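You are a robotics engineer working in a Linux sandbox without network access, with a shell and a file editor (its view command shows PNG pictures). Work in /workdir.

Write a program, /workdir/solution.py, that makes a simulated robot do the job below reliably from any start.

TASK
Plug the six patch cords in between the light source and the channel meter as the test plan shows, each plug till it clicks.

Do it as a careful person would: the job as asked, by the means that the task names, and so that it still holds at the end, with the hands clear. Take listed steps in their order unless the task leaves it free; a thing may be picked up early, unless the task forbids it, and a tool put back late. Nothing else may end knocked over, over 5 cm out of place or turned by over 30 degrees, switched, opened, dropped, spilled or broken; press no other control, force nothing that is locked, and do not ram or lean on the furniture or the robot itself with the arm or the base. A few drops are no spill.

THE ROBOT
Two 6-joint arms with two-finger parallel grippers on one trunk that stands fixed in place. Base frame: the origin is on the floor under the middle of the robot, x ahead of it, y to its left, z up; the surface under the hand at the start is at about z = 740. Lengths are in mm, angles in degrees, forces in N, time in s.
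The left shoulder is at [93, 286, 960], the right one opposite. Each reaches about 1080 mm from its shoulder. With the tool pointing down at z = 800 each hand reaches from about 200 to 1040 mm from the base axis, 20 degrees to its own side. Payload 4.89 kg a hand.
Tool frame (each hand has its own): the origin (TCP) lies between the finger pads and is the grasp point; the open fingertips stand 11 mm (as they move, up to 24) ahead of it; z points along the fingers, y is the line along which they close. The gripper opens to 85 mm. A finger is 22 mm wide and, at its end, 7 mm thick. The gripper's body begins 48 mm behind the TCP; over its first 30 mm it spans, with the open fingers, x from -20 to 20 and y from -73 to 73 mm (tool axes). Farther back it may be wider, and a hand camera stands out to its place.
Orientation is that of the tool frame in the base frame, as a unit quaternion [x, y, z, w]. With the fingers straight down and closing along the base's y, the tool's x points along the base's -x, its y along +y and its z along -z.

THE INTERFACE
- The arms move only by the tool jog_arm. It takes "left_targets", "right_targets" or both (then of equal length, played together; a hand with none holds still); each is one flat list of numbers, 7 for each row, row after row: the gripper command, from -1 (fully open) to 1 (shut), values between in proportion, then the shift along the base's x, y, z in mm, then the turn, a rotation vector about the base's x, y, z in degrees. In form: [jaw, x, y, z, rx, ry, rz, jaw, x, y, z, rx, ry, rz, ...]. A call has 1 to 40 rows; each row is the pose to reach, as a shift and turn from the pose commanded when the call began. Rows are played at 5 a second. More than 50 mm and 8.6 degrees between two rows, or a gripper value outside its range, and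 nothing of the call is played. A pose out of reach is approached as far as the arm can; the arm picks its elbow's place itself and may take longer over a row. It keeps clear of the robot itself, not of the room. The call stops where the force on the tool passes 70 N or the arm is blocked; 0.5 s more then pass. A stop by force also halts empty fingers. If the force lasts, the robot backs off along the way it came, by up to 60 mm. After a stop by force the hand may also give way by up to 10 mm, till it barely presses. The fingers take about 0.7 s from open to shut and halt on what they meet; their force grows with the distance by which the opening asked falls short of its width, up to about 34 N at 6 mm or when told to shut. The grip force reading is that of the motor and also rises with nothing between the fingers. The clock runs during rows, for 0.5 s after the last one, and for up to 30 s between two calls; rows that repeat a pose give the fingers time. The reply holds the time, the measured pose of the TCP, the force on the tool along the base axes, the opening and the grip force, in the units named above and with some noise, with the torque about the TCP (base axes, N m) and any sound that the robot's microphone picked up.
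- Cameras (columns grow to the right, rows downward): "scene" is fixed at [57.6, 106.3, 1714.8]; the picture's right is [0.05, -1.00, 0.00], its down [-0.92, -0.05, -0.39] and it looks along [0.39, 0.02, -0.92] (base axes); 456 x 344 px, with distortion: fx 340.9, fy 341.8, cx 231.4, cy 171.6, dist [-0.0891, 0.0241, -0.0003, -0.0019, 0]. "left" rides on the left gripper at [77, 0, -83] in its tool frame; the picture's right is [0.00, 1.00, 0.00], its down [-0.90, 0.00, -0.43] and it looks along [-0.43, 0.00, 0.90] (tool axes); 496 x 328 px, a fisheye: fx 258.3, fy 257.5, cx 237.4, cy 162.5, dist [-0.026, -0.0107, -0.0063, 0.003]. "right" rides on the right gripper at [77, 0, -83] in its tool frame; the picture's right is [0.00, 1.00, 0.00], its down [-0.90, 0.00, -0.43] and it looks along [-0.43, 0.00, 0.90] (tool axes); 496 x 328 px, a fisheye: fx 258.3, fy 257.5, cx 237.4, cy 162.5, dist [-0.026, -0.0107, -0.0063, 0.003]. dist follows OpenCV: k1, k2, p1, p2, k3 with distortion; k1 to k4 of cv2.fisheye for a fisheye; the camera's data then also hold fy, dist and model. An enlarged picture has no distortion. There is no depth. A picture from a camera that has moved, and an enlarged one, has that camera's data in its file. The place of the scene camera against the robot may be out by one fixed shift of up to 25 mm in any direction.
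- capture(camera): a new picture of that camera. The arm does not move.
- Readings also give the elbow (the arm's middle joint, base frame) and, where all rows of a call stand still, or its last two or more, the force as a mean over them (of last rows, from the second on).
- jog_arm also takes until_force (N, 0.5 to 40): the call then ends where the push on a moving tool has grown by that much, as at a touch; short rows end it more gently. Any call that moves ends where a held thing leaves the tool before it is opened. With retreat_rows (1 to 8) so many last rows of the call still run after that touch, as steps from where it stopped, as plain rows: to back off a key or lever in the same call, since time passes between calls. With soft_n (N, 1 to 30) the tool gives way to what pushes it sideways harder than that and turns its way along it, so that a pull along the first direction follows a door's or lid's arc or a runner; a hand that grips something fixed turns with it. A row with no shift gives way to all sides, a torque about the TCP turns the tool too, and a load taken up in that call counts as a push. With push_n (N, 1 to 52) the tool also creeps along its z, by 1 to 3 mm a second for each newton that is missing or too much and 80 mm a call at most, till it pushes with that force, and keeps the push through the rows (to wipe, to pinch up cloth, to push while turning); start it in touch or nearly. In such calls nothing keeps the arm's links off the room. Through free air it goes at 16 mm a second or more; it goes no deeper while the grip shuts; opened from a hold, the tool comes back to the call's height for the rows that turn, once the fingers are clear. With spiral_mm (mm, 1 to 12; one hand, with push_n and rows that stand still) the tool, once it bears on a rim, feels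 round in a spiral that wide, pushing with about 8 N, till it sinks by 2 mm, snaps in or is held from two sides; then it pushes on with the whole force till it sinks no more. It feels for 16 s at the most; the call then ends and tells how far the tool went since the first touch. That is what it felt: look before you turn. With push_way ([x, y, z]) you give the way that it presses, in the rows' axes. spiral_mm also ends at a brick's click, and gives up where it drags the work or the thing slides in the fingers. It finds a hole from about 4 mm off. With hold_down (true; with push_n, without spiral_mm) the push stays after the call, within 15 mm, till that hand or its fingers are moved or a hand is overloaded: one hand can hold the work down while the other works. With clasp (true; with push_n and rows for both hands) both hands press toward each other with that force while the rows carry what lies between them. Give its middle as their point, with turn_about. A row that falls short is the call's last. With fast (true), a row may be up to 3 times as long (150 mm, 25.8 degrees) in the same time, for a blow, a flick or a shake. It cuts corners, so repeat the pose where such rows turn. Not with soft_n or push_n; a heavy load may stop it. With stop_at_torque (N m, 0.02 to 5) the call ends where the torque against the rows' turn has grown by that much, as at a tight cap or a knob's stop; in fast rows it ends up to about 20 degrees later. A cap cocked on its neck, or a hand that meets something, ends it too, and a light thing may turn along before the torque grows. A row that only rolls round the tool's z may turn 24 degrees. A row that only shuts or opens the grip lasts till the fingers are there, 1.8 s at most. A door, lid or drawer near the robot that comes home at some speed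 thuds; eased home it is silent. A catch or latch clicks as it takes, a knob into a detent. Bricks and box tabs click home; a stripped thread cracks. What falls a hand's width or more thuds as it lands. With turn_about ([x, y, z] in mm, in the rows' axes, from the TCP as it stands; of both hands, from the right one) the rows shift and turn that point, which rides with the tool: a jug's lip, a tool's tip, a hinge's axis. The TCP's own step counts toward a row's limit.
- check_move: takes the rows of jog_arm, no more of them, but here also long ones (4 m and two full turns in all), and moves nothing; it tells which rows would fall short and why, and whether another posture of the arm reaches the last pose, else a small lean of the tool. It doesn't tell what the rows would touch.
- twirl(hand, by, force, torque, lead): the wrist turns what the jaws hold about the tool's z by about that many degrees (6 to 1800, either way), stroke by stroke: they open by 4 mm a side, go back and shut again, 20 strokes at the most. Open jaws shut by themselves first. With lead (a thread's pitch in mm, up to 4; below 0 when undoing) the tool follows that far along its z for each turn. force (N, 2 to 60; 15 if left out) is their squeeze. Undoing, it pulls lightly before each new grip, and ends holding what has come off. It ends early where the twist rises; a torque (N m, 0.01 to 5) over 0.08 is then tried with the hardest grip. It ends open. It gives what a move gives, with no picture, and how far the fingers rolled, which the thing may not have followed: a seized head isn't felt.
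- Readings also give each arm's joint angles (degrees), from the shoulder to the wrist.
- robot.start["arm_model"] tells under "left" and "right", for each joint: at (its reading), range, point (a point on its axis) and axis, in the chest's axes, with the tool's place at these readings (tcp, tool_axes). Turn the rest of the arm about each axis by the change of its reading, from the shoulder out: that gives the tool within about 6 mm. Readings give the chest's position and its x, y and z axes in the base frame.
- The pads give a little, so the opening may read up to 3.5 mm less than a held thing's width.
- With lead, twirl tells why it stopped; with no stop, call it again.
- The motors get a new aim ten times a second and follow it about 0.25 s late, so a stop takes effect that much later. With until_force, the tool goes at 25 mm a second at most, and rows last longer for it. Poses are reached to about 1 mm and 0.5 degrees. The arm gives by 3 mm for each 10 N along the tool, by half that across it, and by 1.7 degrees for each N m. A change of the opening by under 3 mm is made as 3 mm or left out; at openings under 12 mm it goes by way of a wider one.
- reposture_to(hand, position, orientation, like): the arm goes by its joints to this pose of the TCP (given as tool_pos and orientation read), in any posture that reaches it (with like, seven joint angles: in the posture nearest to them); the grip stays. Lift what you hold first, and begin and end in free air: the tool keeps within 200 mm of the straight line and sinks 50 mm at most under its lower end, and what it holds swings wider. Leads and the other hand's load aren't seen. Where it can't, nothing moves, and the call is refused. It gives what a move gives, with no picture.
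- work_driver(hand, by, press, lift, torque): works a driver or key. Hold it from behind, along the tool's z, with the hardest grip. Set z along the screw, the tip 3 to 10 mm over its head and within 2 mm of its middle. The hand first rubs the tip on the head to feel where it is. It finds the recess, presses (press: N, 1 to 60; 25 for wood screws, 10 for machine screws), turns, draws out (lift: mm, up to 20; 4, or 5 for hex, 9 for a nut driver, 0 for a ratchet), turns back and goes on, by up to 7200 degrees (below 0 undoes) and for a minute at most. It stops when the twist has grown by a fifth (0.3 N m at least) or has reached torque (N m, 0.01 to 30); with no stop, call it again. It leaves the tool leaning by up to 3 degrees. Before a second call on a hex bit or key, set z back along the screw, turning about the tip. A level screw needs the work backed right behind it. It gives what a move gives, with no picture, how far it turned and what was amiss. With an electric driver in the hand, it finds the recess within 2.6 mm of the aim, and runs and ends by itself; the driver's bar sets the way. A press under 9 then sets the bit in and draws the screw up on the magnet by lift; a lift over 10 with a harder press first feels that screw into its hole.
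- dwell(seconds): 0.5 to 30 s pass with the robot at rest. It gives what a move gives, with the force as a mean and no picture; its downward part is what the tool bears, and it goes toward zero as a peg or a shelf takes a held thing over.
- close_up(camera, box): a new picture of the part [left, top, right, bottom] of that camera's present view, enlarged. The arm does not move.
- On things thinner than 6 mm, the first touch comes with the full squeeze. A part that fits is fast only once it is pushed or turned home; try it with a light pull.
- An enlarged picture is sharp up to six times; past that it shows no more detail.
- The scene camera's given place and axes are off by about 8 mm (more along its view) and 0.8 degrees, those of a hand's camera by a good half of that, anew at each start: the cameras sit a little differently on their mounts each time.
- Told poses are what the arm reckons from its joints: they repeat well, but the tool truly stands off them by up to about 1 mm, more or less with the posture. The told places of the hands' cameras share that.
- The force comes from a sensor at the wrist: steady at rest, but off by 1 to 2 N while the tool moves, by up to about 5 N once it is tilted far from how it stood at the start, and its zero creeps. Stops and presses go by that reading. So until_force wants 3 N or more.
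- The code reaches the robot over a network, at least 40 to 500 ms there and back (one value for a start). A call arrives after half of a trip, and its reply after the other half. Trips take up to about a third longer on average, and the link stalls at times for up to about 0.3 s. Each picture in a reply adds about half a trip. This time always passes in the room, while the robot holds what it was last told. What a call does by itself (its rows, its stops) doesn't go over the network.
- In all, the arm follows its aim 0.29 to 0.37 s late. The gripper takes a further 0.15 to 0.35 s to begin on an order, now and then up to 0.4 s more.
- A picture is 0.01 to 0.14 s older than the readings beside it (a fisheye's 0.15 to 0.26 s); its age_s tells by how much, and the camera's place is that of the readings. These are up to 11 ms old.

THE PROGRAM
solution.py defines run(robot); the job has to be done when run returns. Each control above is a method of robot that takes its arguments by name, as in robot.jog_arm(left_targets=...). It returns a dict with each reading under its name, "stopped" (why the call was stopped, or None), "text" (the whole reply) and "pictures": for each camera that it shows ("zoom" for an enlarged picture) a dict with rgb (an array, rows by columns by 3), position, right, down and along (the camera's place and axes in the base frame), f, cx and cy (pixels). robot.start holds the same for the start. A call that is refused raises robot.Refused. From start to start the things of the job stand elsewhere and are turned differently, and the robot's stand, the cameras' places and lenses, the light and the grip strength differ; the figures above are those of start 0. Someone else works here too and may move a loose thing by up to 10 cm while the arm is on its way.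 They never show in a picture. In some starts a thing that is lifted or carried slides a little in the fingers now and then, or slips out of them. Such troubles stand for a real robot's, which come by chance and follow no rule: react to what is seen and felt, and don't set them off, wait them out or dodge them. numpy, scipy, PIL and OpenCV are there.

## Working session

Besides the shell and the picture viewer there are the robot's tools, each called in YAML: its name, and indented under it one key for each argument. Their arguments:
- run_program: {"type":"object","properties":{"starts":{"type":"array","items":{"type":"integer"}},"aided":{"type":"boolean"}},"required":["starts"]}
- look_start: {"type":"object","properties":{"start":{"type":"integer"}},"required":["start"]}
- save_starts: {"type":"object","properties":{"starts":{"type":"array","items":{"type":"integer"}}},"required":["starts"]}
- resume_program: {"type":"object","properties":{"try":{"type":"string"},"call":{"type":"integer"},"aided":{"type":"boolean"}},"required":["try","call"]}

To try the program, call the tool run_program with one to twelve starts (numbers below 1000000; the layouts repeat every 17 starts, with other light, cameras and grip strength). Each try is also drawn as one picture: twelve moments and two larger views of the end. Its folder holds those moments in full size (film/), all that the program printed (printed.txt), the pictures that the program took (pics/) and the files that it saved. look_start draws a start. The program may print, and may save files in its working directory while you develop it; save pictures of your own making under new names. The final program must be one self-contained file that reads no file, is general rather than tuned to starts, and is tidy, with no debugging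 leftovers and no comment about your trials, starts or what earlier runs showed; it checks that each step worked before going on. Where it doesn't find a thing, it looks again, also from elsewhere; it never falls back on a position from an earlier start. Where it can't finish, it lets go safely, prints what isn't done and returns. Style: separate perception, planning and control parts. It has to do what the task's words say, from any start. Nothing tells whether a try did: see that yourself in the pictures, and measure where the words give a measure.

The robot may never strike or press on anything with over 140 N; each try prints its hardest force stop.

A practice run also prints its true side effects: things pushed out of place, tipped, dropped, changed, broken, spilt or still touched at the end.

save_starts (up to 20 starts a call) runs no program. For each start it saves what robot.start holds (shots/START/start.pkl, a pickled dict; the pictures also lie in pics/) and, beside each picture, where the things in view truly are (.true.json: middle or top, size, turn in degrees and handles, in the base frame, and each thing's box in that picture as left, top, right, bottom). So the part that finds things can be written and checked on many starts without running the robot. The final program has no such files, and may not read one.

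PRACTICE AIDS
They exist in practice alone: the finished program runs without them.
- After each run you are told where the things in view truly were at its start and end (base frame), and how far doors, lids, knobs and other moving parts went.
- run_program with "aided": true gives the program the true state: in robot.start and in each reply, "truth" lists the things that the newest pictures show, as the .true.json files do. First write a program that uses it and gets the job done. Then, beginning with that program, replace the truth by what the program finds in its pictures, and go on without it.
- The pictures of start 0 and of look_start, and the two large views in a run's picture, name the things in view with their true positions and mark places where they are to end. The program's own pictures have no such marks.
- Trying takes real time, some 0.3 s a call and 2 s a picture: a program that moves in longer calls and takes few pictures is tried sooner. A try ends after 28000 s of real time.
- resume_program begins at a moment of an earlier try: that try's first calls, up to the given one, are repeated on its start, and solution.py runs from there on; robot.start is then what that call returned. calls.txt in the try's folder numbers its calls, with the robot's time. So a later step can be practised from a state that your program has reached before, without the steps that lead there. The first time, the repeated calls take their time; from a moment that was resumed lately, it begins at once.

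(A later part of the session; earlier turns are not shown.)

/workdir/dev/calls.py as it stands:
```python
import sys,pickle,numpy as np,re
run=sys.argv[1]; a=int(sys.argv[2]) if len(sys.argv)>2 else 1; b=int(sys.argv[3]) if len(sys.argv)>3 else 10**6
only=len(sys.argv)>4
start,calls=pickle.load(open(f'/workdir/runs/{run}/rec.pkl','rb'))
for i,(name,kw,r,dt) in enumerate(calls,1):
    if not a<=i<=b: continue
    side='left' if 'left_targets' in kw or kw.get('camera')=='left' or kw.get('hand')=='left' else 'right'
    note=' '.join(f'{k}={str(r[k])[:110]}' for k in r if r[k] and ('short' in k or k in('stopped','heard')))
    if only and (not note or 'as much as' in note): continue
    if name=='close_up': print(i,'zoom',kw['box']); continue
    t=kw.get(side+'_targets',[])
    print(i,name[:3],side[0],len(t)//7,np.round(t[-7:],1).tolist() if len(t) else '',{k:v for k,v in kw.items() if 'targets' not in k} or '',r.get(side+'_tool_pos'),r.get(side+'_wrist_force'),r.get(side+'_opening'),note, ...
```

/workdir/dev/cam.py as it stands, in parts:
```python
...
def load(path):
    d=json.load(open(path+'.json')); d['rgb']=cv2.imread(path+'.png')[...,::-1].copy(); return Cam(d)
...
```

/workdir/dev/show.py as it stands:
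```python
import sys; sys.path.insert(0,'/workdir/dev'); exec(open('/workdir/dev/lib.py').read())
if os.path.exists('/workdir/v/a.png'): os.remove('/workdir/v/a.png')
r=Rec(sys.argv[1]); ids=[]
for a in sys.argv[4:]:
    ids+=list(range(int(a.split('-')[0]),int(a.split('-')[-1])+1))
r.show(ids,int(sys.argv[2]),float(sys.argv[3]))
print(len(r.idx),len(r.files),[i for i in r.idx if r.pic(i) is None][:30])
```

run_program:
  starts: [68,69,70,71,72,73,74,75,76,80,113,100]

```text
start 68: the program ran to its end; ended at 954 s after 463 calls; force stops 0; side effects: none; picture: runs/026_start68/film.png
truly, at the start (base frame, mm): orange patch cord middle [318.0, 304.0, 742.0]; orange plug middle [455.0, 322.0, 745.0], turned -93.0 degrees; orange plug middle [452.0, 274.0, 745.0], turned -93.0 degrees; blue patch cord middle [347.0, 202.0, 742.0]; blue plug middle [484.0, 220.0, 745.0], turned -93.0 degrees; blue plug middle [481.0, 172.0, 745.0], turned -93.0 degrees; teal patch cord middle [306.0, 76.0, 742.0]; teal plug middle [433.0, 129.0, 745.0], turned -77.0 degrees; teal plug middle [444.0, 82.0, 745.0], turned -77.0 degrees; green patch cord middle [315.0, -65.0, 742.0]; green plug middle [421.0, 22.0, 745.0], turned -67.0 degrees; green plug middle [446.0, -20.0, 745.0], turned -62.0 degrees; purple patch cord middle [329.0, -77.0, 743.0]; purple plug middle [467.0, -68.0, 745.0], turned -98.0 degrees; purple plug middle [461.0, -117.0, 745.0], turned -95.0 degrees; yellow patch cord middle [333.0, -243.0, 742.0]
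truly, at the end (base frame, mm): orange patch cord middle [429.0, 61.0, 770.0]; orange plug middle [517.0, -95.0, 785.0], turned -92.0 degrees; orange plug middle [527.0, 206.0, 785.0], turned -89.0 degrees; blue patch cord middle [428.0, 22.0, 761.0]; blue plug middle [516.0, -131.0, 785.0], turned -92.0 degrees; blue plug middle [528.0, 99.0, 785.0], turned -90.0 degrees; teal patch cord middle [437.0, 113.0, 762.0]; teal plug middle [526.0, 279.0, 785.0], turned -89.0 degrees; teal plug middle [518.0, -59.0, 785.0], turned -92.0 degrees; green patch cord middle [422.0, 51.0, 761.0]; green plug middle [528.0, 135.0, 785.0], turned -89.0 degrees; green plug middle [519.0, -23.0, 785.0], turned -92.0 degrees; purple patch cord middle [426.0, 4.0, 763.0]; purple plug middle [528.0, 170.0, 785.0], turned -89.0 degrees; purple plug middle [515.0, -167.0, 785.0], turned -92.0 degrees; yellow patch cord middle [408.0, 117.0, 768.0]
All six cords are plugged in as the test plan shows.
real 1585 s, in calls 1459 s

start 69: the program ran to its end; ended at 925 s after 451 calls; force stops 0; side effects: none; picture: runs/026_start69/film.png
truly, at the start (base frame, mm): orange patch cord middle [326.0, 319.0, 742.0]; orange plug middle [463.0, 301.0, 745.0], turned -108.0 degrees; orange plug middle [448.0, 255.0, 745.0], turned -108.0 degrees; blue patch cord middle [347.0, 215.0, 742.0]; blue plug middle [483.0, 193.0, 745.0], turned -108.0 degrees; blue plug middle [467.0, 148.0, 745.0], turned -113.0 degrees; teal patch cord middle [369.0, 134.0, 742.0]; teal plug middle [500.0, 90.0, 745.0], turned -120.0 degrees; teal plug middle [477.0, 47.0, 745.0], turned -120.0 degrees; green patch cord middle [344.0, -90.0, 742.0]; green plug middle [461.0, -16.0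, 745.0], turned -69.0 degrees; green plug middle [477.0, -61.0, 745.0], turned -70.0 degrees; purple patch cord middle [339.0, -133.0, 743.0]; purple plug middle [476.0, -110.0, 745.0], turned -89.0 degrees; purple plug middle [473.0, -157.0, 745.0], turned -92.0 degrees; yellow patch cord middle [343.0, -223.0, 742.0]
truly, at the end (base frame, mm): orange patch cord middle [434.0, 23.0, 764.0]; orange plug middle [535.0, -141.0, 785.0], turned -98.0 degrees; orange plug middle [529.0, 164.0, 785.0], turned -90.0 degrees; blue patch cord middle [434.0, -24.0, 760.0]; blue plug middle [531.0, -177.0, 785.0], turned -98.0 degrees; blue plug middle [528.0, 56.0, 785.0], turned -91.0 degrees; teal patch cord middle [444.0, 62.0, 764.0]; teal plug middle [530.0, 235.0, 785.0], turned -89.0 degrees; teal plug middle [540.0, -106.0, 785.0], turned -96.0 degrees; green patch cord middle [415.0, 3.0, 756.0]; green plug middle [528.0, 92.0, 785.0], turned -90.0 degrees; green plug middle [544.0, -70.0, 785.0], turned -97.0 degrees; purple patch cord middle [432.0, -40.0, 759.0]; purple plug middle [529.0, 128.0, 785.0], turned -90.0 degrees; purple plug middle [527.0, -213.0, 785.0], turned -97.0 degrees; yellow patch cord middle [423.0, 68.0, 770.0]
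All six cords are plugged in as the test plan shows.
real 1556 s, in calls 1420 s

start 70: the program ran to its end; ended at 1032 s after 459 calls; force stops 0; side effects: none; picture: runs/026_start70/film.png
truly, at the start (base frame, mm): orange patch cord middle [325.0, 288.0, 742.0]; orange plug middle [458.0, 252.0, 745.0], turned -115.0 degrees; orange plug middle [437.0, 208.0, 745.0], turned -115.0 degrees; blue patch cord middle [314.0, 55.0, 742.0]; blue plug middle [427.0, 136.0, 745.0], turned -64.0 degrees; blue plug middle [445.0, 92.0, 745.0], turned -71.0 degrees; teal patch cord middle [291.0, 2.0, 743.0]; teal plug middle [420.0, 32.0, 745.0], turned -77.0 degrees; teal plug middle [432.0, -11.0, 745.0], turned -88.0 degrees; green patch cord middle [285.0, -102.0, 742.0]; green plug middle [421.0, -62.0, 745.0], turned -82.0 degrees; green plug middle [418.0, -109.0, 745.0], turned -89.0 degrees; purple patch cord middle [267.0, -150.0, 742.0]; purple plug middle [401.0, -152.0, 745.0], turned -89.0 degrees; purple plug middle [398.0, -196.0, 745.0], turned -100.0 degrees; yellow patch cord middle [364.0, -270.0, 742.0]
truly, at the end (base frame, mm): orange patch cord middle [424.0, -42.0, 766.0]; orange plug middle [534.0, -198.0, 785.0], turned -90.0 degrees; orange plug middle [511.0, 115.0, 785.0], turned -91.0 degrees; blue patch cord middle [425.0, -108.0, 760.0]; blue plug middle [534.0, -234.0, 785.0], turned -91.0 degrees; blue plug middle [509.0, 8.0, 785.0], turned -91.0 degrees; teal patch cord middle [433.0, 10.0, 757.0]; teal plug middle [512.0, 187.0, 785.0], turned -90.0 degrees; teal plug middle [534.0, -162.0, 785.0], turned -91.0 degrees; green patch cord middle [397.0, -54.0, 755.0]; green plug middle [509.0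, 43.0, 785.0], turned -90.0 degrees; green plug middle [534.0, -126.0, 785.0], turned -90.0 degrees; purple patch cord middle [430.0, -94.0, 761.0]; purple plug middle [510.0, 79.0, 785.0], turned -90.0 degrees; purple plug middle [534.0, -270.0, 785.0], turned -91.0 degrees; yellow patch cord middle [423.0, -3.0, 764.0]
All six cords are plugged in as the test plan shows.
real 1707 s, in calls 1598 s

start 71: the program ran to its end; ended at 961 s after 460 calls; force stops 0; side effects: none; picture: runs/026_start71/film.png
truly, at the start (base frame, mm): orange patch cord middle [354.0, 334.0, 742.0]; orange plug middle [482.0, 384.0, 745.0], turned -78.0 degrees; orange plug middle [492.0, 337.0, 745.0], turned -78.0 degrees; blue patch cord middle [356.0, 261.0, 743.0]; blue plug middle [489.0, 228.0, 745.0], turned -111.0 degrees; blue plug middle [472.0, 184.0, 745.0], turned -112.0 degrees; teal patch cord middle [359.0, 76.0, 744.0]; teal plug middle [482.0, 132.0, 745.0], turned -79.0 degrees; teal plug middle [498.0, 87.0, 745.0], turned -77.0 degrees; green patch cord middle [364.0, 44.0, 742.0]; green plug middle [499.0, 43.0, 745.0], turned -93.0 degrees; green plug middle [495.0, -5.0, 745.0], turned -102.0 degrees; purple patch cord middle [334.0, -34.0, 742.0]; purple plug middle [469.0, -61.0, 745.0], turned -111.0 degrees; purple plug middle [452.0, -106.0, 745.0], turned -111.0 degrees; yellow patch cord middle [262.0, -240.0, 742.0]
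truly, at the end (base frame, mm): orange patch cord middle [445.0, 49.0, 770.0]; orange plug middle [541.0, -107.0, 785.0], turned -87.0 degrees; orange plug middle [534.0, 208.0, 785.0], turned -90.0 degrees; blue patch cord middle [442.0, -15.0, 762.0]; blue plug middle [543.0, -142.0, 785.0], turned -87.0 degrees; blue plug middle [534.0, 100.0, 785.0], turned -90.0 degrees; teal patch cord middle [453.0, 86.0, 761.0]; teal plug middle [534.0, 280.0, 785.0], turned -89.0 degrees; teal plug middle [539.0, -70.0, 785.0], turned -87.0 degrees; green patch cord middle [415.0, 41.0, 754.0]; green plug middle [534.0, 136.0, 785.0], turned -90.0 degrees; green plug middle [537.0, -34.0, 785.0], turned -87.0 degrees; purple patch cord middle [450.0, -12.0, 761.0]; purple plug middle [534.0, 172.0, 785.0], turned -89.0 degrees; purple plug middle [545.0, -178.0, 785.0], turned -87.0 degrees; yellow patch cord middle [420.0, 109.0, 769.0]
All six cords are plugged in as the test plan shows.
real 1578 s, in calls 1466 s

start 72: the program ran to its end; ended at 1039 s after 478 calls; force stops 0; side effects: none; picture: runs/026_start72/film.png
truly, at the start (base frame, mm): orange patch cord middle [324.0, 267.0, 742.0]; orange plug middle [461.0, 275.0, 745.0], turned -97.0 degrees; orange plug middle [456.0, 228.0, 745.0], turned -97.0 degrees; blue patch cord middle [343.0, 92.0, 743.0]; blue plug middle [451.0, 178.0, 745.0], turned -60.0 degrees; blue plug middle [473.0, 137.0, 745.0], turned -64.0 degrees; teal patch cord middle [344.0, 25.0, 743.0]; teal plug middle [476.0, 61.0, 745.0], turned -84.0 degrees; teal plug middle [481.0, 14.0, 745.0], turned -87.0 degrees; green patch cord middle [331.0, -17.0, 743.0]; green plug middle [466.0, -25.0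, 745.0], turned -97.0 degrees; green plug middle [460.0, -72.0, 745.0], turned -104.0 degrees; purple patch cord middle [325.0, -132.0, 742.0]; purple plug middle [462.0, -122.0, 745.0], turned -96.0 degrees; purple plug middle [458.0, -170.0, 745.0], turned -96.0 degrees; yellow patch cord middle [265.0, -258.0, 742.0]
truly, at the end (base frame, mm): orange patch cord middle [424.0, 3.0, 769.0]; orange plug middle [513.0, -156.0, 785.0], turned -92.0 degrees; orange plug middle [511.0, 155.0, 785.0], turned -89.0 degrees; blue patch cord middle [426.0, -64.0, 766.0]; blue plug middle [512.0, -192.0, 785.0], turned -92.0 degrees; blue plug middle [511.0, 48.0, 785.0], turned -90.0 degrees; teal patch cord middle [418.0, 47.0, 760.0]; teal plug middle [510.0, 227.0, 785.0], turned -89.0 degrees; teal plug middle [513.0, -119.0, 785.0], turned -93.0 degrees; green patch cord middle [388.0, -6.0, 754.0]; green plug middle [511.0, 83.0, 785.0], turned -89.0 degrees; green plug middle [514.0, -84.0, 785.0], turned -91.0 degrees; purple patch cord middle [422.0, -59.0, 760.0]; purple plug middle [511.0, 119.0, 785.0], turned -89.0 degrees; purple plug middle [511.0, -228.0, 785.0], turned -92.0 degrees; yellow patch cord middle [399.0, 60.0, 768.0]
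All six cords are plugged in as the test plan shows.
real 1659 s, in calls 1556 s

start 73: the program ran to its end; ended at 962 s after 463 calls; force stops 0; side effects: none; picture: runs/026_start73/film.png
truly, at the start (base frame, mm): orange patch cord middle [361.0, 307.0, 742.0]; orange plug middle [498.0, 322.0, 745.0], turned -94.0 degrees; orange plug middle [495.0, 274.0, 745.0], turned -94.0 degrees; blue patch cord middle [380.0, 217.0, 742.0]; blue plug middle [517.0, 231.0, 745.0], turned -94.0 degrees; blue plug middle [514.0, 183.0, 745.0], turned -94.0 degrees; teal patch cord middle [368.0, 115.0, 742.0]; teal plug middle [506.0, 121.0, 745.0], turned -98.0 degrees; teal plug middle [499.0, 73.0, 745.0], turned -98.0 degrees; green patch cord middle [371.0, -13.0, 742.0]; green plug middle [506.0, 17.0, 745.0], turned -88.0 degrees; green plug middle [508.0, -31.0, 745.0], turned -88.0 degrees; purple patch cord middle [383.0, -96.0, 742.0]; purple plug middle [517.0, -67.0, 745.0], turned -88.0 degrees; purple plug middle [519.0, -115.0, 745.0], turned -88.0 degrees; yellow patch cord middle [361.0, -173.0, 742.0]
truly, at the end (base frame, mm): orange patch cord middle [482.0, 72.0, 767.0]; orange plug middle [589.0, -90.0, 785.0], turned -96.0 degrees; orange plug middle [586.0, 214.0, 785.0], turned -89.0 degrees; blue patch cord middle [487.0, 27.0, 761.0]; blue plug middle [585.0, -126.0, 785.0], turned -96.0 degrees; blue plug middle [588.0, 106.0, 785.0], turned -89.0 degrees; teal patch cord middle [498.0, 111.0, 762.0]; teal plug middle [585.0, 286.0, 785.0], turned -89.0 degrees; teal plug middle [592.0, -54.0, 785.0], turned -96.0 degrees; green patch cord middle [465.0, 60.0, 755.0]; green plug middle [587.0, 142.0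, 785.0], turned -89.0 degrees; green plug middle [595.0, -18.0, 785.0], turned -95.0 degrees; purple patch cord middle [485.0, 10.0, 769.0]; purple plug middle [587.0, 178.0, 785.0], turned -89.0 degrees; purple plug middle [582.0, -162.0, 785.0], turned -96.0 degrees; yellow patch cord middle [482.0, 121.0, 768.0]
All six cords are plugged in as the test plan shows.
real 1540 s, in calls 1415 s

start 74: the program ran to its end; ended at 1901 s after 800 calls; force stops 1, the hardest at 70 N; side effects: none; picture: runs/026_start74/film.png
truly, at the start (base frame, mm): orange patch cord middle [400.0, 157.0, 742.0]; orange plug middle [506.0, 245.0, 745.0], turned -61.0 degrees; orange plug middle [530.0, 203.0, 745.0], turned -61.0 degrees; blue patch cord middle [366.0, 73.0, 742.0]; blue plug middle [501.0, 105.0, 745.0], turned -87.0 degrees; blue plug middle [503.0, 57.0, 745.0], turned -87.0 degrees; teal patch cord middle [396.0, -11.0, 742.0]; teal plug middle [531.0, 15.0, 745.0], turned -89.0 degrees; teal plug middle [532.0, -33.0, 745.0], turned -89.0 degrees; green patch cord middle [349.0, -77.0, 742.0]; green plug middle [486.0, -65.0, 745.0], turned -95.0 degrees; green plug middle [482.0, -112.0, 745.0], turned -95.0 degrees; purple patch cord middle [368.0, -171.0, 742.0]; purple plug middle [506.0, -162.0, 745.0], turned -96.0 degrees; purple plug middle [501.0, -210.0, 745.0], turned -96.0 degrees; yellow patch cord middle [346.0, -232.0, 742.0]
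truly, at the end (base frame, mm): orange patch cord middle [483.0, -46.0, 766.0]; orange plug middle [584.0, -193.0, 785.0], turned -94.0 degrees; orange plug middle [584.0, 108.0, 785.0], turned -89.0 degrees; blue patch cord middle [472.0, -96.0, 763.0]; blue plug middle [582.0, -229.0, 785.0], turned -93.0 degrees; blue plug middle [584.0, 0.0, 785.0], turned -90.0 degrees; teal patch cord middle [520.0, -17.0, 784.0]; teal plug middle [584.0, 179.0, 785.0], turned -88.0 degrees; teal plug middle [587.0, -157.0, 785.0], turned -95.0 degrees; green patch cord middle [475.0, -74.0, 760.0]; green plug middle [584.0, 36.0, 785.0], turned -89.0 degrees; green plug middle [589.0, -121.0, 785.0], turned -95.0 degrees; purple patch cord middle [490.0, -103.0, 760.0]; purple plug middle [584.0, 72.0, 785.0], turned -89.0 degrees; purple plug middle [580.0, -265.0, 785.0], turned -95.0 degrees; yellow patch cord middle [486.0, 18.0, 761.0]
All six cords are plugged in as the test plan shows.
real 3240 s, in calls 3091 s

start 75: the program ran to its end; ended at 1072 s after 495 calls; force stops 0; side effects: none; picture: runs/026_start75/film.png
truly, at the start (base frame, mm): orange patch cord middle [331.0, 243.0, 742.0]; orange plug middle [466.0, 269.0, 745.0], turned -89.0 degrees; orange plug middle [467.0, 221.0, 745.0], turned -89.0 degrees; blue patch cord middle [301.0, 180.0, 743.0]; blue plug middle [439.0, 188.0, 745.0], turned -96.0 degrees; blue plug middle [433.0, 140.0, 745.0], turned -98.0 degrees; teal patch cord middle [337.0, 117.0, 742.0]; teal plug middle [470.0, 80.0, 745.0], turned -115.0 degrees; teal plug middle [449.0, 36.0, 745.0], turned -117.0 degrees; green patch cord middle [286.0, -15.0, 742.0]; green plug middle [424.0, -14.0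, 745.0], turned -99.0 degrees; green plug middle [416.0, -61.0, 745.0], turned -100.0 degrees; purple patch cord middle [280.0, -130.0, 743.0]; purple plug middle [418.0, -110.0, 745.0], turned -92.0 degrees; purple plug middle [414.0, -158.0, 746.0], turned -92.0 degrees; yellow patch cord middle [344.0, -175.0, 742.0]
truly, at the end (base frame, mm): orange patch cord middle [431.0, 7.0, 763.0]; orange plug middle [531.0, -157.0, 785.0], turned -95.0 degrees; orange plug middle [531.0, 154.0, 785.0], turned -86.0 degrees; blue patch cord middle [422.0, -50.0, 767.0]; blue plug middle [528.0, -193.0, 785.0], turned -95.0 degrees; blue plug middle [538.0, 46.0, 785.0], turned -87.0 degrees; teal patch cord middle [442.0, 51.0, 766.0]; teal plug middle [527.0, 225.0, 785.0], turned -85.0 degrees; teal plug middle [534.0, -122.0, 785.0], turned -95.0 degrees; green patch cord middle [412.0, -12.0, 755.0]; green plug middle [536.0, 82.0, 785.0], turned -86.0 degrees; green plug middle [537.0, -86.0, 785.0], turned -95.0 degrees; purple patch cord middle [444.0, -50.0, 758.0]; purple plug middle [533.0, 118.0, 785.0], turned -86.0 degrees; purple plug middle [525.0, -229.0, 785.0], turned -96.0 degrees; yellow patch cord middle [420.0, 51.0, 768.0]
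All six cords are plugged in as the test plan shows.
real 1689 s, in calls 1553 s

start 76: the program ran to its end; ended at 1105 s after 471 calls; force stops 0; side effects: none; picture: runs/026_start76/film.png
truly, at the start (base frame, mm): orange patch cord middle [372.0, 307.0, 742.0]; orange plug middle [510.0, 300.0, 745.0], turned -103.0 degrees; orange plug middle [499.0, 253.0, 745.0], turned -103.0 degrees; blue patch cord middle [379.0, 101.0, 743.0]; blue plug middle [502.0, 162.0, 745.0], turned -73.0 degrees; blue plug middle [516.0, 117.0, 745.0], turned -73.0 degrees; teal patch cord middle [397.0, 59.0, 742.0]; teal plug middle [536.0, 69.0, 745.0], turned -96.0 degrees; teal plug middle [528.0, 22.0, 745.0], turned -96.0 degrees; green patch cord middle [372.0, -36.0, 742.0]; green plug middle [510.0, -28.0, 745.0], turned -97.0 degrees; green plug middle [504.0, -75.0, 745.0], turned -97.0 degrees; purple patch cord middle [340.0, -153.0, 742.0]; purple plug middle [475.0, -125.0, 745.0], turned -88.0 degrees; purple plug middle [477.0, -173.0, 745.0], turned -88.0 degrees; yellow patch cord middle [402.0, -310.0, 742.0]
truly, at the end (base frame, mm): orange patch cord middle [478.0, 1.0, 770.0]; orange plug middle [584.0, -148.0, 785.0], turned -90.0 degrees; orange plug middle [564.0, 155.0, 785.0], turned -90.0 degrees; blue patch cord middle [460.0, -64.0, 756.0]; blue plug middle [563.0, 47.0, 785.0], turned -91.0 degrees; blue plug middle [584.0, -184.0, 785.0], turned -90.0 degrees; teal patch cord middle [478.0, 51.0, 759.0]; teal plug middle [564.0, 227.0, 785.0], turned -89.0 degrees; teal plug middle [584.0, -112.0, 785.0], turned -91.0 degrees; green patch cord middle [456.0, -31.0, 755.0]; green plug middle [563.0,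 83.0, 785.0], turned -89.0 degrees; green plug middle [584.0, -76.0, 785.0], turned -90.0 degrees; purple patch cord middle [478.0, -54.0, 761.0]; purple plug middle [564.0, 119.0, 785.0], turned -90.0 degrees; purple plug middle [584.0, -220.0, 785.0], turned -90.0 degrees; yellow patch cord middle [471.0, 66.0, 760.0]
All six cords are plugged in as the test plan shows.
real 1640 s, in calls 1533 s

start 80: the program ran to its end; ended at 1057 s after 487 calls; force stops 0; side effects: none; picture: runs/026_start80/film.png
truly, at the start (base frame, mm): orange patch cord middle [446.0, 254.0, 742.0]; orange plug middle [581.0, 282.0, 745.0], turned -88.0 degrees; orange plug middle [582.0, 234.0, 745.0], turned -88.0 degrees; blue patch cord middle [399.0, 92.0, 743.0]; blue plug middle [518.0, 165.0, 745.0], turned -68.0 degrees; blue plug middle [533.0, 120.0, 745.0], turned -71.0 degrees; teal patch cord middle [450.0, 53.0, 742.0]; teal plug middle [587.0, 71.0, 745.0], turned -92.0 degrees; teal plug middle [585.0, 23.0, 745.0], turned -93.0 degrees; green patch cord middle [386.0, -6.0, 743.0]; green plug middle [516.0, -11.0, 745.0], turned -97.0 degrees; green plug middle [516.0, -57.0, 745.0], turned -123.0 degrees; purple patch cord middle [424.0, -53.0, 743.0]; purple plug middle [542.0, -99.0, 745.0], turned -105.0 degrees; purple plug middle [534.0, -144.0, 745.0], turned -119.0 degrees; yellow patch cord middle [385.0, -224.0, 742.0]
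truly, at the end (base frame, mm): orange patch cord middle [544.0, 13.0, 766.0]; orange plug middle [628.0, -146.0, 785.0], turned -94.0 degrees; orange plug middle [634.0, 158.0, 785.0], turned -89.0 degrees; blue patch cord middle [532.0, -53.0, 761.0]; blue plug middle [626.0, -182.0, 785.0], turned -94.0 degrees; blue plug middle [634.0, 50.0, 785.0], turned -90.0 degrees; teal patch cord middle [543.0, 60.0, 761.0]; teal plug middle [634.0, 230.0, 785.0], turned -90.0 degrees; teal plug middle [630.0, -110.0, 785.0], turned -93.0 degrees; green patch cord middle [534.0, -20.0, 762.0]; green plug middle [634.0, 86.0, 785.0], turned -90.0 degrees; green plug middle [631.0, -75.0, 785.0], turned 87.0 degrees; purple patch cord middle [585.0, -58.0, 773.0]; purple plug middle [634.0, 122.0, 785.0], turned -89.0 degrees; purple plug middle [625.0, -218.0, 785.0], turned -93.0 degrees; yellow patch cord middle [519.0, 72.0, 770.0]
All six cords are plugged in as the test plan shows.
real 1708 s, in calls 1580 s

start 113: the program ran to its end; ended at 1881 s after 728 calls; force stops 0; side effects: none; picture: runs/026_start113/film.png
truly, at the start (base frame, mm): orange patch cord middle [436.0, 207.0, 742.0]; orange plug middle [569.0, 171.0, 745.0], turned -115.0 degrees; orange plug middle [548.0, 127.0, 745.0], turned -115.0 degrees; blue patch cord middle [449.0, -31.0, 745.0]; blue plug middle [547.0, 65.0, 745.0], turned -58.0 degrees; blue plug middle [576.0, 26.0, 745.0], turned -55.0 degrees; teal patch cord middle [412.0, -37.0, 744.0]; teal plug middle [547.0, -22.0, 745.0], turned -101.0 degrees; teal plug middle [546.0, -73.0, 745.0], turned -84.0 degrees; green patch cord middle [456.0, -96.0, 743.0]; green plug middle [592.0, -115.0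, 745.0], turned -106.0 degrees; green plug middle [579.0, -161.0, 745.0], turned -107.0 degrees; purple patch cord middle [406.0, -204.0, 742.0]; purple plug middle [543.0, -218.0, 745.0], turned -106.0 degrees; purple plug middle [530.0, -264.0, 745.0], turned -106.0 degrees; yellow patch cord middle [424.0, -337.0, 742.0]
truly, at the end (base frame, mm): orange patch cord middle [540.0, -91.0, 764.0]; orange plug middle [642.0, -248.0, 785.0], turned -86.0 degrees; orange plug middle [619.0, 64.0, 785.0], turned -88.0 degrees; blue patch cord middle [559.0, -125.0, 766.0]; blue plug middle [645.0, -283.0, 785.0], turned -88.0 degrees; blue plug middle [622.0, -43.0, 785.0], turned -90.0 degrees; teal patch cord middle [562.0, -40.0, 779.0]; teal plug middle [617.0, 136.0, 785.0], turned -87.0 degrees; teal plug middle [639.0, -212.0, 785.0], turned 94.0 degrees; green patch cord middle [555.0, -71.0, 761.0]; green plug middle [621.0, -7.0, 785.0], turned -89.0 degrees; green plug middle [637.0, -176.0, 785.0], turned -86.0 degrees; purple patch cord middle [546.0, -156.0, 764.0]; purple plug middle [620.0, 28.0, 785.0], turned -88.0 degrees; purple plug middle [648.0, -320.0, 785.0], turned -86.0 degrees; yellow patch cord middle [528.0, -37.0, 759.0]
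All six cords are plugged in as the test plan shows.
real 3037 s, in calls 2855 s

start 100: the program ran to its end; ended at 1195 s after 473 calls; force stops 0; side effects: none; picture: runs/026_start100/film.png
truly, at the start (base frame, mm): orange patch cord middle [316.0, 233.0, 742.0]; orange plug middle [452.0, 253.0, 745.0], turned -92.0 degrees; orange plug middle [451.0, 205.0, 745.0], turned -92.0 degrees; blue patch cord middle [357.0, 114.0, 743.0]; blue plug middle [487.0, 159.0, 745.0], turned -81.0 degrees; blue plug middle [495.0, 112.0, 745.0], turned -82.0 degrees; teal patch cord middle [362.0, 72.0, 742.0]; teal plug middle [500.0, 69.0, 745.0], turned -101.0 degrees; teal plug middle [490.0, 23.0, 745.0], turned -102.0 degrees; green patch cord middle [294.0, -65.0, 743.0]; green plug middle [423.0, -19.0, 745.0], turned -83.0 degrees; green plug middle [433.0, -65.0, 746.0], turned -83.0 degrees; purple patch cord middle [342.0, -85.0, 743.0]; purple plug middle [476.0, -116.0, 745.0], turned -113.0 degrees; purple plug middle [458.0, -161.0, 745.0], turned -112.0 degrees; yellow patch cord middle [323.0, -288.0, 742.0]
truly, at the end (base frame, mm): orange patch cord middle [437.0, 11.0, 768.0]; orange plug middle [521.0, -153.0, 785.0], turned -99.0 degrees; orange plug middle [534.0, 158.0, 785.0], turned -90.0 degrees; blue patch cord middle [406.0, -54.0, 758.0]; blue plug middle [534.0, 50.0, 785.0], turned -89.0 degrees; blue plug middle [516.0, -187.0, 785.0], turned -101.0 degrees; teal patch cord middle [445.0, 59.0, 757.0]; teal plug middle [534.0, 230.0, 785.0], turned -90.0 degrees; teal plug middle [526.0, -117.0, 785.0], turned -99.0 degrees; green patch cord middle [415.0, -28.0, 756.0]; green plug middle [534.0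, 86.0, 785.0], turned -89.0 degrees; green plug middle [531.0, -81.0, 785.0], turned -98.0 degrees; purple patch cord middle [428.0, -42.0, 760.0]; purple plug middle [534.0, 122.0, 785.0], turned -89.0 degrees; purple plug middle [511.0, -223.0, 785.0], turned -99.0 degrees; yellow patch cord middle [419.0, 64.0, 769.0]
All six cords are plugged in as the test plan shows.
real 1751 s, in calls 1610 s
```

```bash
cd /workdir && cp -r src dev/src_026 && python3 dev/brief.py 026_start74 026_start113 026_start75 026_start80 | cut -c1-330; grep -n -i "stop" runs/026_start74/calls.txt | head -5 | cut -c1-200
```

```text
## 026_start74

  41 gre2 t1 @47(482,-113,-5) | 8.9/7N -0.3/17N*
  73 aquA t1 @80(531,16,1) | 7.7/4N -0.9/14N*
 106 greE t1 @112(486,-64,-8) | 7.1/4N -1.6/15N*
 136 aqu3 t1 @143(532,-33,1) | 7.1/5N -0.4/17N*
 169 bluF t1 @175(503,57,3) | 6.6/3N -0.7/16N*
 201 vio6 t1 @207(501,-210,-6) | 7.0/4N -1.0/16N*
 233 vioD t1 @239(506,-163,-6) | 7.8/5N -0.5/16N*
 263 blu5 t1 @269(501,105,2) route5 back24 | 7.0/4N 1.8/0Ns -0.6/24N | 6.7/2N 1.7/-2Ns -1.5/22N | 7.7/1N 2.9/22N 1.3/2Ns | 7.0/5N 2.4/2Ns -1.9/20N !did not click LAY
 361 blu5 t2 @367(460,259,10 z9 p-1 r-47 s0.8) closed17.20 short3 closed0.00 !the fingers missed the
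 390 blu5 t3 @396(462,259,16 z9 p-0 r-48 s0.9) closed17.20 short2 | 9.5/1Ns 9.1/0Ns | 7.2/5N 3.6/-7Ns 0.7/22N | 8.1/0N 1.9/15N 0.4/22N | 8.0/0N 2.7/17N 1.0/22N !did not click LAY
 486 blu5 t4 @492(506,140,-6 z11 p15 r-11 s0.9) | 7.0/3N 1.9/-1Ns -1.1/26Ns | 9.1/0N 2.6/17N 1.9/24N | 8.4/-0N 2.8/16N 1.2/22N | 8.5/0N 3.2/17N 0.5/21N !did not click LAY
 571 blu5 t5 @577(445,33,-0 z8 p-2 r-47 s0.7) closed17.20 short3 !has slipped out
 603 yel1 t1 @609(482,-252,-18) | 7.1/5N -0.8/16N*
 637 oraC t1 @644(530,203,29 z7 p4 r-5 s0.7) | 5.9/3N -1.7/15N*
 670 yelB t1 @677(468,-298,-18) | 8.3/5N -0.5/15N*
 703 ora4 t1 @709(507,245,29) | 8.3/7N -0.8/15N*
 736 blu5 t6 DRAG
 754 blu5 t7 @760(377,68,56 z9 p-1 r-41 s0.9) | 7.9/7N 0.0/17N*
790 inspect 0 {0: -1.4, 1: -0.3, 2: -0.2, 3: -0.2, 4: 0.1, 5: -1.5}
799 inspect 1 {0: -0.3, 1: -0.0, 2: 0.2, 3: -0.3, 4: 0.1, 5: -0.1}
## 026_start113

  41 gre2 t1 @47(580,-161,-17) | 7.7/6N -0.2/19N*
  75 blu5 t1 @81(547,65,32) | 7.0/5N -0.5/18N*
 108 oraC t1 @115(549,128,-25) | 6.7/1N -1.7/13N*
 141 aquA t1 @147(547,-22,-11) route4 | 8.0/5N -0.5/16N*
 175 bluF t1 @181(574,26,43) | 8.6/6N -0.7/15N*
 207 greE t1 @214(589,-128,-35 z7 p-5 r87 s0.7) closed10.80 LAY
 233 greE t2 @239(546,19,11 z13 p13 r108 s0.8) closed11.20 LAY
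 258 greE t3 @264(556,-101,-15 z12 p16 r-16 s0.8) | 6.8/3N -1.1/14N*
 294 yel1 t1 @300(563,-328,-7) | 7.6/5N -0.2/18N*
 332 yelB t1 @338(558,-376,-7) | 7.4/5N 0.0/15N*
 367 vio6 t1 @373(530,-264,-16) | 5.7/4N -0.6/19N*
 403 ora4 t1 @409(569,171,-26) | 6.9/4N -0.4/17N*
 436 aqu3 t1 @442(567,-59,-157 z21 p36 r-76 s0.7) route4 closed10.80 back24 LAY
 466 aqu3 t2 @472(496,-3,-75 z10 p-7 r-44 s0.7) route4 closed17.20 short3 closed11.60 back24 LAY
 499 aqu3 t3 @505(484,-127,-16 z7 p-1 r-77 s0.8) closed11.20 back24 LAY
 526 aqu3 t4 @532(495,107,9 z9 p0 r76 s0.8) route4 closed11.20 LAY
 569 aqu3 t5 @575(483,162,31 z9 p0 r69 s0.9) route4 closed11.20 LAY
 598 vioD t1 @604(544,-217,-18) back24 | 7.2/4N 0.0/16N*
 631 aqu3 t6 @637(531,202,41 z9 p0 r-79 s0.8) closed10.80 LAY
 659 aqu3 t7 @665(472,180,29 z9 p2 r71 s0.8) closed11.20 LAY
 684 aqu3 t8 @690(483,18,16 z7 p0 r3 s0.9) back24 | 9.4/0Ns 1.5/1N*s
719 inspect 0 {0: 0.0, 1: -0.1, 2: -0.2, 3: -0.4, 4: -1.7, 5: -1.6}
727 inspect 1 {0: -0.2, 1: -0.1, 2: -0.2, 3: -0.2, 4: 0.1, 5: -0.2}
## 026_start75

  41 gre2 t1 @47(416,-61,-10) | 7.5/5N -0.3/16N*
  73 aqu3 t1 @79(449,36,-27) | 7.5/4N -0.8/17N*
 105 bluF t1 @112(433,141,-8) | 7.4/6N -1.2/15N*
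 140 oraC t1 @146(467,221,1) | 7.9/5N -1.1/14N*
 172 aquA t1 @178(471,80,-29) | 7.1/5N -1.8/13N*
 204 greE t1 @210(425,-13,-13) route5 closed1.60 !the fingers missed the
 234 greE t2 @240(467,-26,-17) route4 | 8.1/4N -0.3/16N*
 270 vio6 t1 @276(414,-158,-2) route5 | 7.2/5N -1.3/15N*
 307 vioD t1 @313(418,-110,-2) | 8.3/5N -0.7/14N*
 338 ora4 t1 @344(466,269,1) | 7.3/4N -0.8/16N*
 373 yel1 t1 @379(473,-223,-31) route4 back24 | 7.5/6N -0.5/18N*
 410 blu5 t1 @416(439,189,-8) route5 back24 | 7.4/4N -1.4/16N*
 447 yelB t1 @453(448,-264,-31 z7 p1 r-4 s0.9) | 7.0/3N -1.8/11N*
485 inspect 0 {0: -0.4, 1: -0.7, 2: -0.4, 3: -0.5, 4: -1.8, 5: -0.2}
494 inspect 1 {0: -0.3, 1: -0.1, 2: -0.0, 3: -0.3, 4: -0.3, 5: -0.2}
## 026_start80

  41 vio6 t1 @47(534,-144,-29) | 8.3/5N -0.5/16N*
  73 bluF t1 @80(533,121,18) | 7.8/3N -1.0/15N*
 106 blu5 t1 @112(518,166,22) | 7.7/4N 0.0/16N*
 139 oraC t1 @145(582,236,2) | 8.0/4N 0.1/16N*
 171 aquA t1 @177(587,72,-2) | 6.9/3N -0.1/17N*
 201 greE t1 @207(517,-10,-7) route5 back24 | 7.5/2N -0.6/14N*
 237 vioD t1 @243(547,-99,-29) route5 !has slipped out
 270 vioD t2 @276(554,-96,-24) | 7.6/5N -0.4/15N*
 302 ora4 t1 @309(580,283,1) | 7.2/4N -0.7/15N*
 336 aqu3 t1 @342(586,24,-4) | 7.0/4N -1.6/13N*
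 368 gre2 t1 @374(568,30,-59 z17 p24 r28 s0.7) route4 | 6.7/4N -0.1/21N*
 408 yel1 t1 @415(523,-215,-6) | 8.2/4N -0.3/14N*
 441 yelB t1 @447(518,-263,-5) | 7.9/5N -0.4/15N*
477 inspect 0 {0: -0.0, 1: -0.3, 2: -0.2, 3: -0.3, 4: -0.0, 5: 0.1}
486 inspect 1 {0: -0.1, 1: -0.2, 2: -0.1, 3: -0.2, 4: -0.0, 5: -0.1}
```

```bash
cd /workdir && awk '$1>=263 && $1<=362' runs/026_start74/log.txt | cut -c1-210
```

```text
 263 overview or1.00/0.0(530,202,30) or1.00/0.0(507,244,30) ye1.00/0.0(481,-254,-20) ye1.00/0.0(467,-298,-18) bl1.00/1.0(499,104,0) views 3
 263 costs bl104>14:3.00 ye-254>10:3.20 or202>13:4.40 or202>02:4.60 ye-254>01:6.55 ye-298>10:8.20 drags 
 263 ===== blue (1, 4) try 1
 266 above [503.01 105.13 745.50] [2.00 0.00 0.00] 1.00
 269 behind [501.24 105.04 745.50] [1.89 0.00 0.00] 0.78 True
 270 route 5 [([-42.0, 0.0, 4.0], np.float64(22.0))] grip [-178.11 15.00 -180.00] 22.00
 276 down [-0.45 -0.35 -0.04] [-1.41 -0.12 0.67] False
 277 closed 13.60
 280 free 24.00 False
 280 gripped [-0.75 -0.13 0.00] 0.61 err [1.07 -0.10 -0.54] [0.00 -2.22 -0.00]
 281 held back [529.00 -182.70 860.30] [-1.10 2.30 -1.10] 
 282 shed
 286 carried 13.60 [-1.50 0.49 0.14]  None
 287 panel 1 [-0.11 -0.19 0.00] 0.02 1.00
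 289 inhand [2.11 -0.02 -0.72] [0.00 -3.31 -0.00] 0.84 slide [0.60 0.58 1.05]
 291 inhand [0.38 -0.18 -0.52] [0.00 -0.06 -0.00] 0.84 slide [0.07 0.20 0.22]
 291 socket [0.00 0.30 0.13] 0.42
 294 start [-12.43 -0.41 0.03] [0.19 0.04 0.03]
 295   push [-6.98 -0.16 -0.22] [-3.53 -0.19 1.00]  False
 296   push [-1.76 -0.12 -0.38] [-0.32 0.02 -0.06]  True
 297   push [0.62 -0.26 -1.15] [-23.57 -2.88 4.27]  False
 300 carried 13.60 [-1.58 0.49 0.19]  None
 301 panel 1 [0.29 -0.60 0.00] 0.12 0.99
 303 inhand [0.16 -0.21 0.44] [0.00 -1.74 -0.00] 0.85 slide [0.41 0.46 0.77]
 305 inhand [-0.03 -0.03 -0.31] [0.00 -0.13 0.00] 0.85 slide [0.28 0.27 0.26]
 305 socket [0.00 0.24 -0.00] 0.43
 308 start [-13.77 0.59 0.12] [0.09 0.03 0.34]
 309   push [-6.72 -0.10 -0.16] [-1.60 0.72 -1.06]  False
 310   push [-1.70 -0.28 -0.52] [1.61 0.56 -1.53]  True
 311   push [1.53 -0.59 -1.34] [-21.88 -3.53 2.79]  False
 314 carried 13.60 [-1.76 0.14 0.02]  None
 315 panel 1 [0.42 -0.42 0.00] 0.15 0.95
 317 inhand [-0.40 0.12 0.55] [0.00 -2.12 -0.00] 0.83 slide [0.93 0.19 0.58]
 319 inhand [-0.08 0.15 -0.11] [0.00 0.04 0.00] 0.83 slide [0.11 0.15 0.15]
 319 socket [0.00 0.17 -0.02] 0.50
 322 start [-12.46 0.45 -0.58] [0.03 -0.15 0.07]
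 323   push [-7.70 0.44 -0.32] [-1.13 0.07 0.54]  False
 324   push [-2.88 0.30 -0.44] [-21.62 -1.54 3.88]  False
 325   push [-1.30 -0.24 -0.68] [-1.71 0.47 -1.01]  True
 328 carried 13.60 [-1.53 0.53 -0.49]  None
 329 panel 1 [-0.09 -0.10 0.00] -0.01 0.98
 331 inhand [-0.06 -0.06 -0.54] [0.00 -0.21 -0.00] 0.85 slide [0.45 0.46 0.45]
 333 inhand [0.16 0.01 -0.16] [0.00 0.04 0.00] 0.86 slide [0.06 0.01 0.03]
 333 socket [0.00 0.08 -0.37] 0.43
 336 start [-13.41 0.26 0.11] [0.05 -0.12 0.06]
 337   push [-7.05 -0.02 -0.91] [-5.29 -0.37 -1.09]  False
 338   push [-2.38 -0.23 -1.04] [-2.48 -0.14 -1.61]  True
 339   push [1.86 -1.24 -1.59] [-19.54 -3.16 0.48]  False
 341 SETBACK the plug did not click
 343 lay [462.37 255.93 745.50] [0.00 0.00 0.00]
 345 carried 13.60 [-0.90 0.30 0.30]  None
 349 risen [461.90 256.30 1037.00] [0.31 -0.58 -1.01] False
 352 panel 0 [-0.68 0.29 0.00] 0.01 1.00
 355 panel 1 [-1.97 0.58 0.00] -0.86 1.00
 361 overview or1.00/0.0(530,202,28) or1.00/0.0(506,244,30) ye1.00/0.0(482,-253,-18) ye1.00/0.0(467,-298,-18) bl1.00/0.0(460,259,10) views 3
 361 costs bl259>14:-2.86 ye-253>10:2.34 or202>02:2.44 or202>13:3.54 ye-253>01:3.54 ye-298>10:7.34 drags or244<bl259:0.8
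 361 ===== blue (1, 4) try 2
```

```bash
cd /workdir && python3 dev/show.py 026_start74 5 0.56 266-325
```

```text
208 208 []
```

View /workdir/v/a.png

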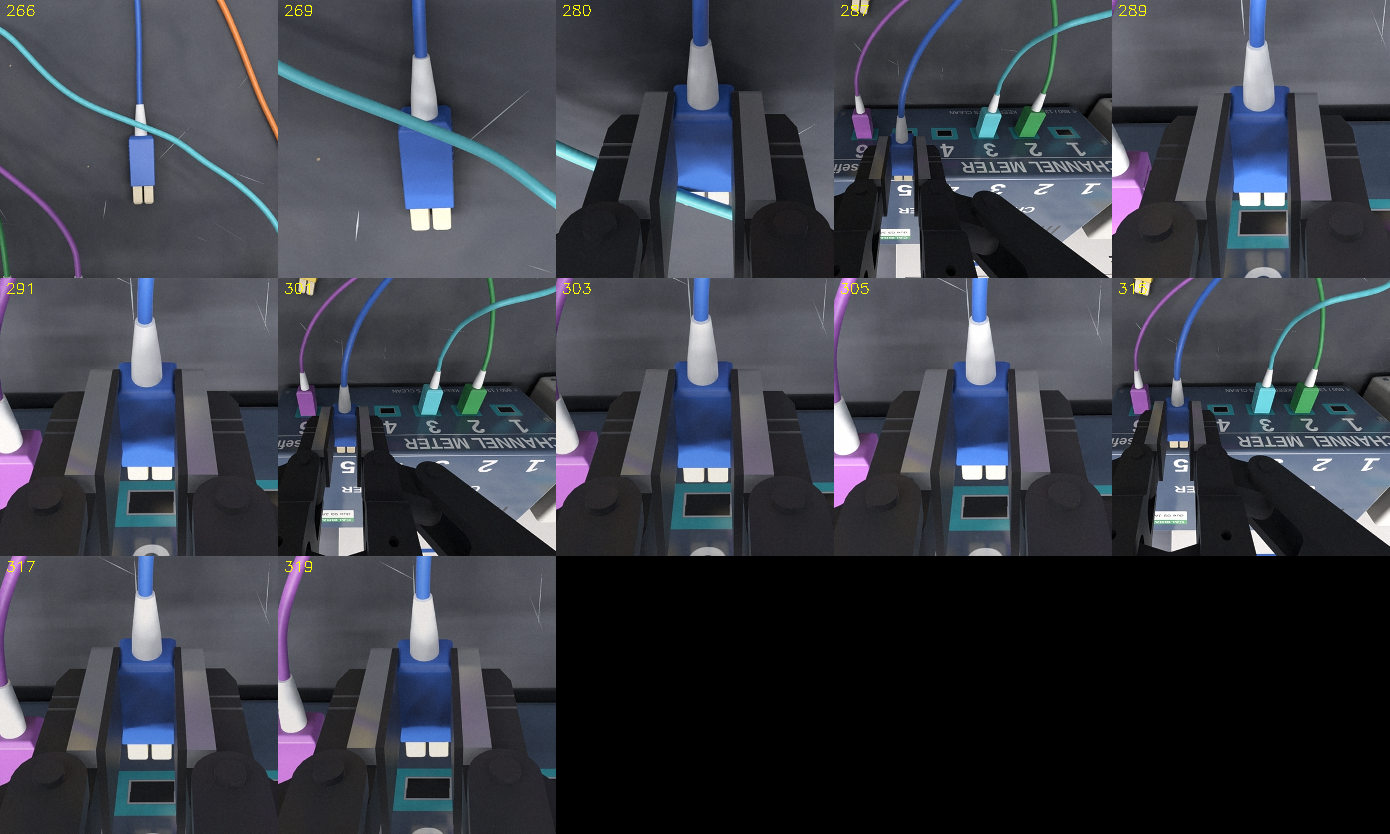

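```bash
cd /workdir && python3 dev/calls.py 026_start74 294 298 | cut -c1-420; awk '$1>=754 && $1<=783' runs/026_start74/log.txt | cut -c1-160; python3 - <<'E'
import pickle
s,c=pickle.load(open('/workdir/runs/026_start74/rec.pkl','rb'))
for i,(n,k,r,dt) in enumerate(c,1):
    if r.get('stopped') and ('70' in str(r['stopped']) or 'passed' in str(r['stopped'])): print(i,n,r['stopped'])
import collections
print(collections.Counter(str(r.get('stopped'))[:50] for n,k,r,dt in c))
E
```

```text
294 jog r 3 [1.0, 0.3, 0.4, 0.1, 0.0, -0.0, 0.3]  [567.4, -230.1, 808.4] [-1.2, 0.9, 0.1] 13.6  2s
295 jog r 8 [1.0, 6.7, -0.3, 0.0, 0.0, 0.0, 0.0] {'until_force': np.float64(9.0)} [572.9, -230.1, 808.2] [-5.3, 1.0, 0.5] 13.6  6s
296 jog r 13 [1.0, 12.0, -0.5, 0.0, 0.0, 0.0, 0.0] {'until_force': np.float64(19.465088560247242)} [578.4, -230.2, 808.3] [-1.8, 0.8, -0.1] 13.6 stopped=stopped in row 12 (right hand): the force on the tool changed by as much as was asked; the commanded pose now  8s
297 jog r 12 [1.0, 11.1, -0.5, 0.0, 0.0, 0.0, 0.0] {'until_force': np.float64(30.67896181545889)} [581.3, -230.5, 808.0] [-25.9, -0.8, 5.0] 13.6  7s
298 jog r 2 [1.0, -8.2, 0.4, 0.0, 0.0, 0.0, 0.0]  [581.0, -230.5, 807.6] [-3.3, 0.5, -0.6] 13.6  2s
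 754 overview bl1.00/0.0(376,68,56) views 3
 754 costs bl68>14:3.20 drags 
 754 ===== blue (1, 4) try 7
 757 above [376.80 66.86 745.50] [56.00 0.00 0.00] 1.00
 760 behind [377.25 67.88 748.63] [56.50 -0.64 -41.19] 0.91 False
 761 route 1 [] grip [-123.50 15.64 -165.00] 22.00
 764 down [0.71 -0.18 0.21] [-0.37 0.77 2.24] False
 765 closed 13.60
 767 free 0.00 False
 767 gripped [-2.82 -0.15 0.00] 0.81 err [-3.61 0.27 2.40] [0.00 -1.28 0.00]
 769 carried 13.60 [-0.84 0.67 1.37]  None
 770 panel 1 [0.28 -0.42 0.00] 0.03 1.00
 772 inhand [0.01 -0.05 0.18] [0.00 -0.10 0.00] 0.70 slide [0.08 0.16 0.18]
 772 socket [0.00 0.20 -0.21] 0.46
 775 start [-12.08 -0.49 -0.01] [-0.13 0.27 0.30]
 776   push [-7.88 -0.17 -0.20] [-6.82 1.03 1.17]  False
 777   push [-0.02 -0.06 -0.23] [-17.47 1.13 2.77] snap False
 781 risen [580.80 -229.60 1037.80] [1.01 -0.48 -0.84] False
586 jog_arm stopped in row 2 (right hand): the force on the tool passed its limit at 70 N (the readings are from after the stop); the commanded pose is now the measured one
Counter({'None': 783, 'stopped in row 12 (right hand): the force on the t': 3, 'stopped in row 7 (right hand): the force on the to': 3, 'stopped in row 8 (right hand): the force on the to': 3, 'stopped in row 9 (right hand): the force on the to': 2, 'stopped in row 36 (right hand): the force on the t': 1, 'stopped in row 4 (right hand): the force on the to': 1, 'stopped in row 11 (right hand): the force on the t': 1, 'stopped in row 2 (right hand): the held thing left': 1, 'stopped in row 10 (right hand): the force on the t': 1, 'stopped in row 2 (right hand): the force on the to': 1})
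```

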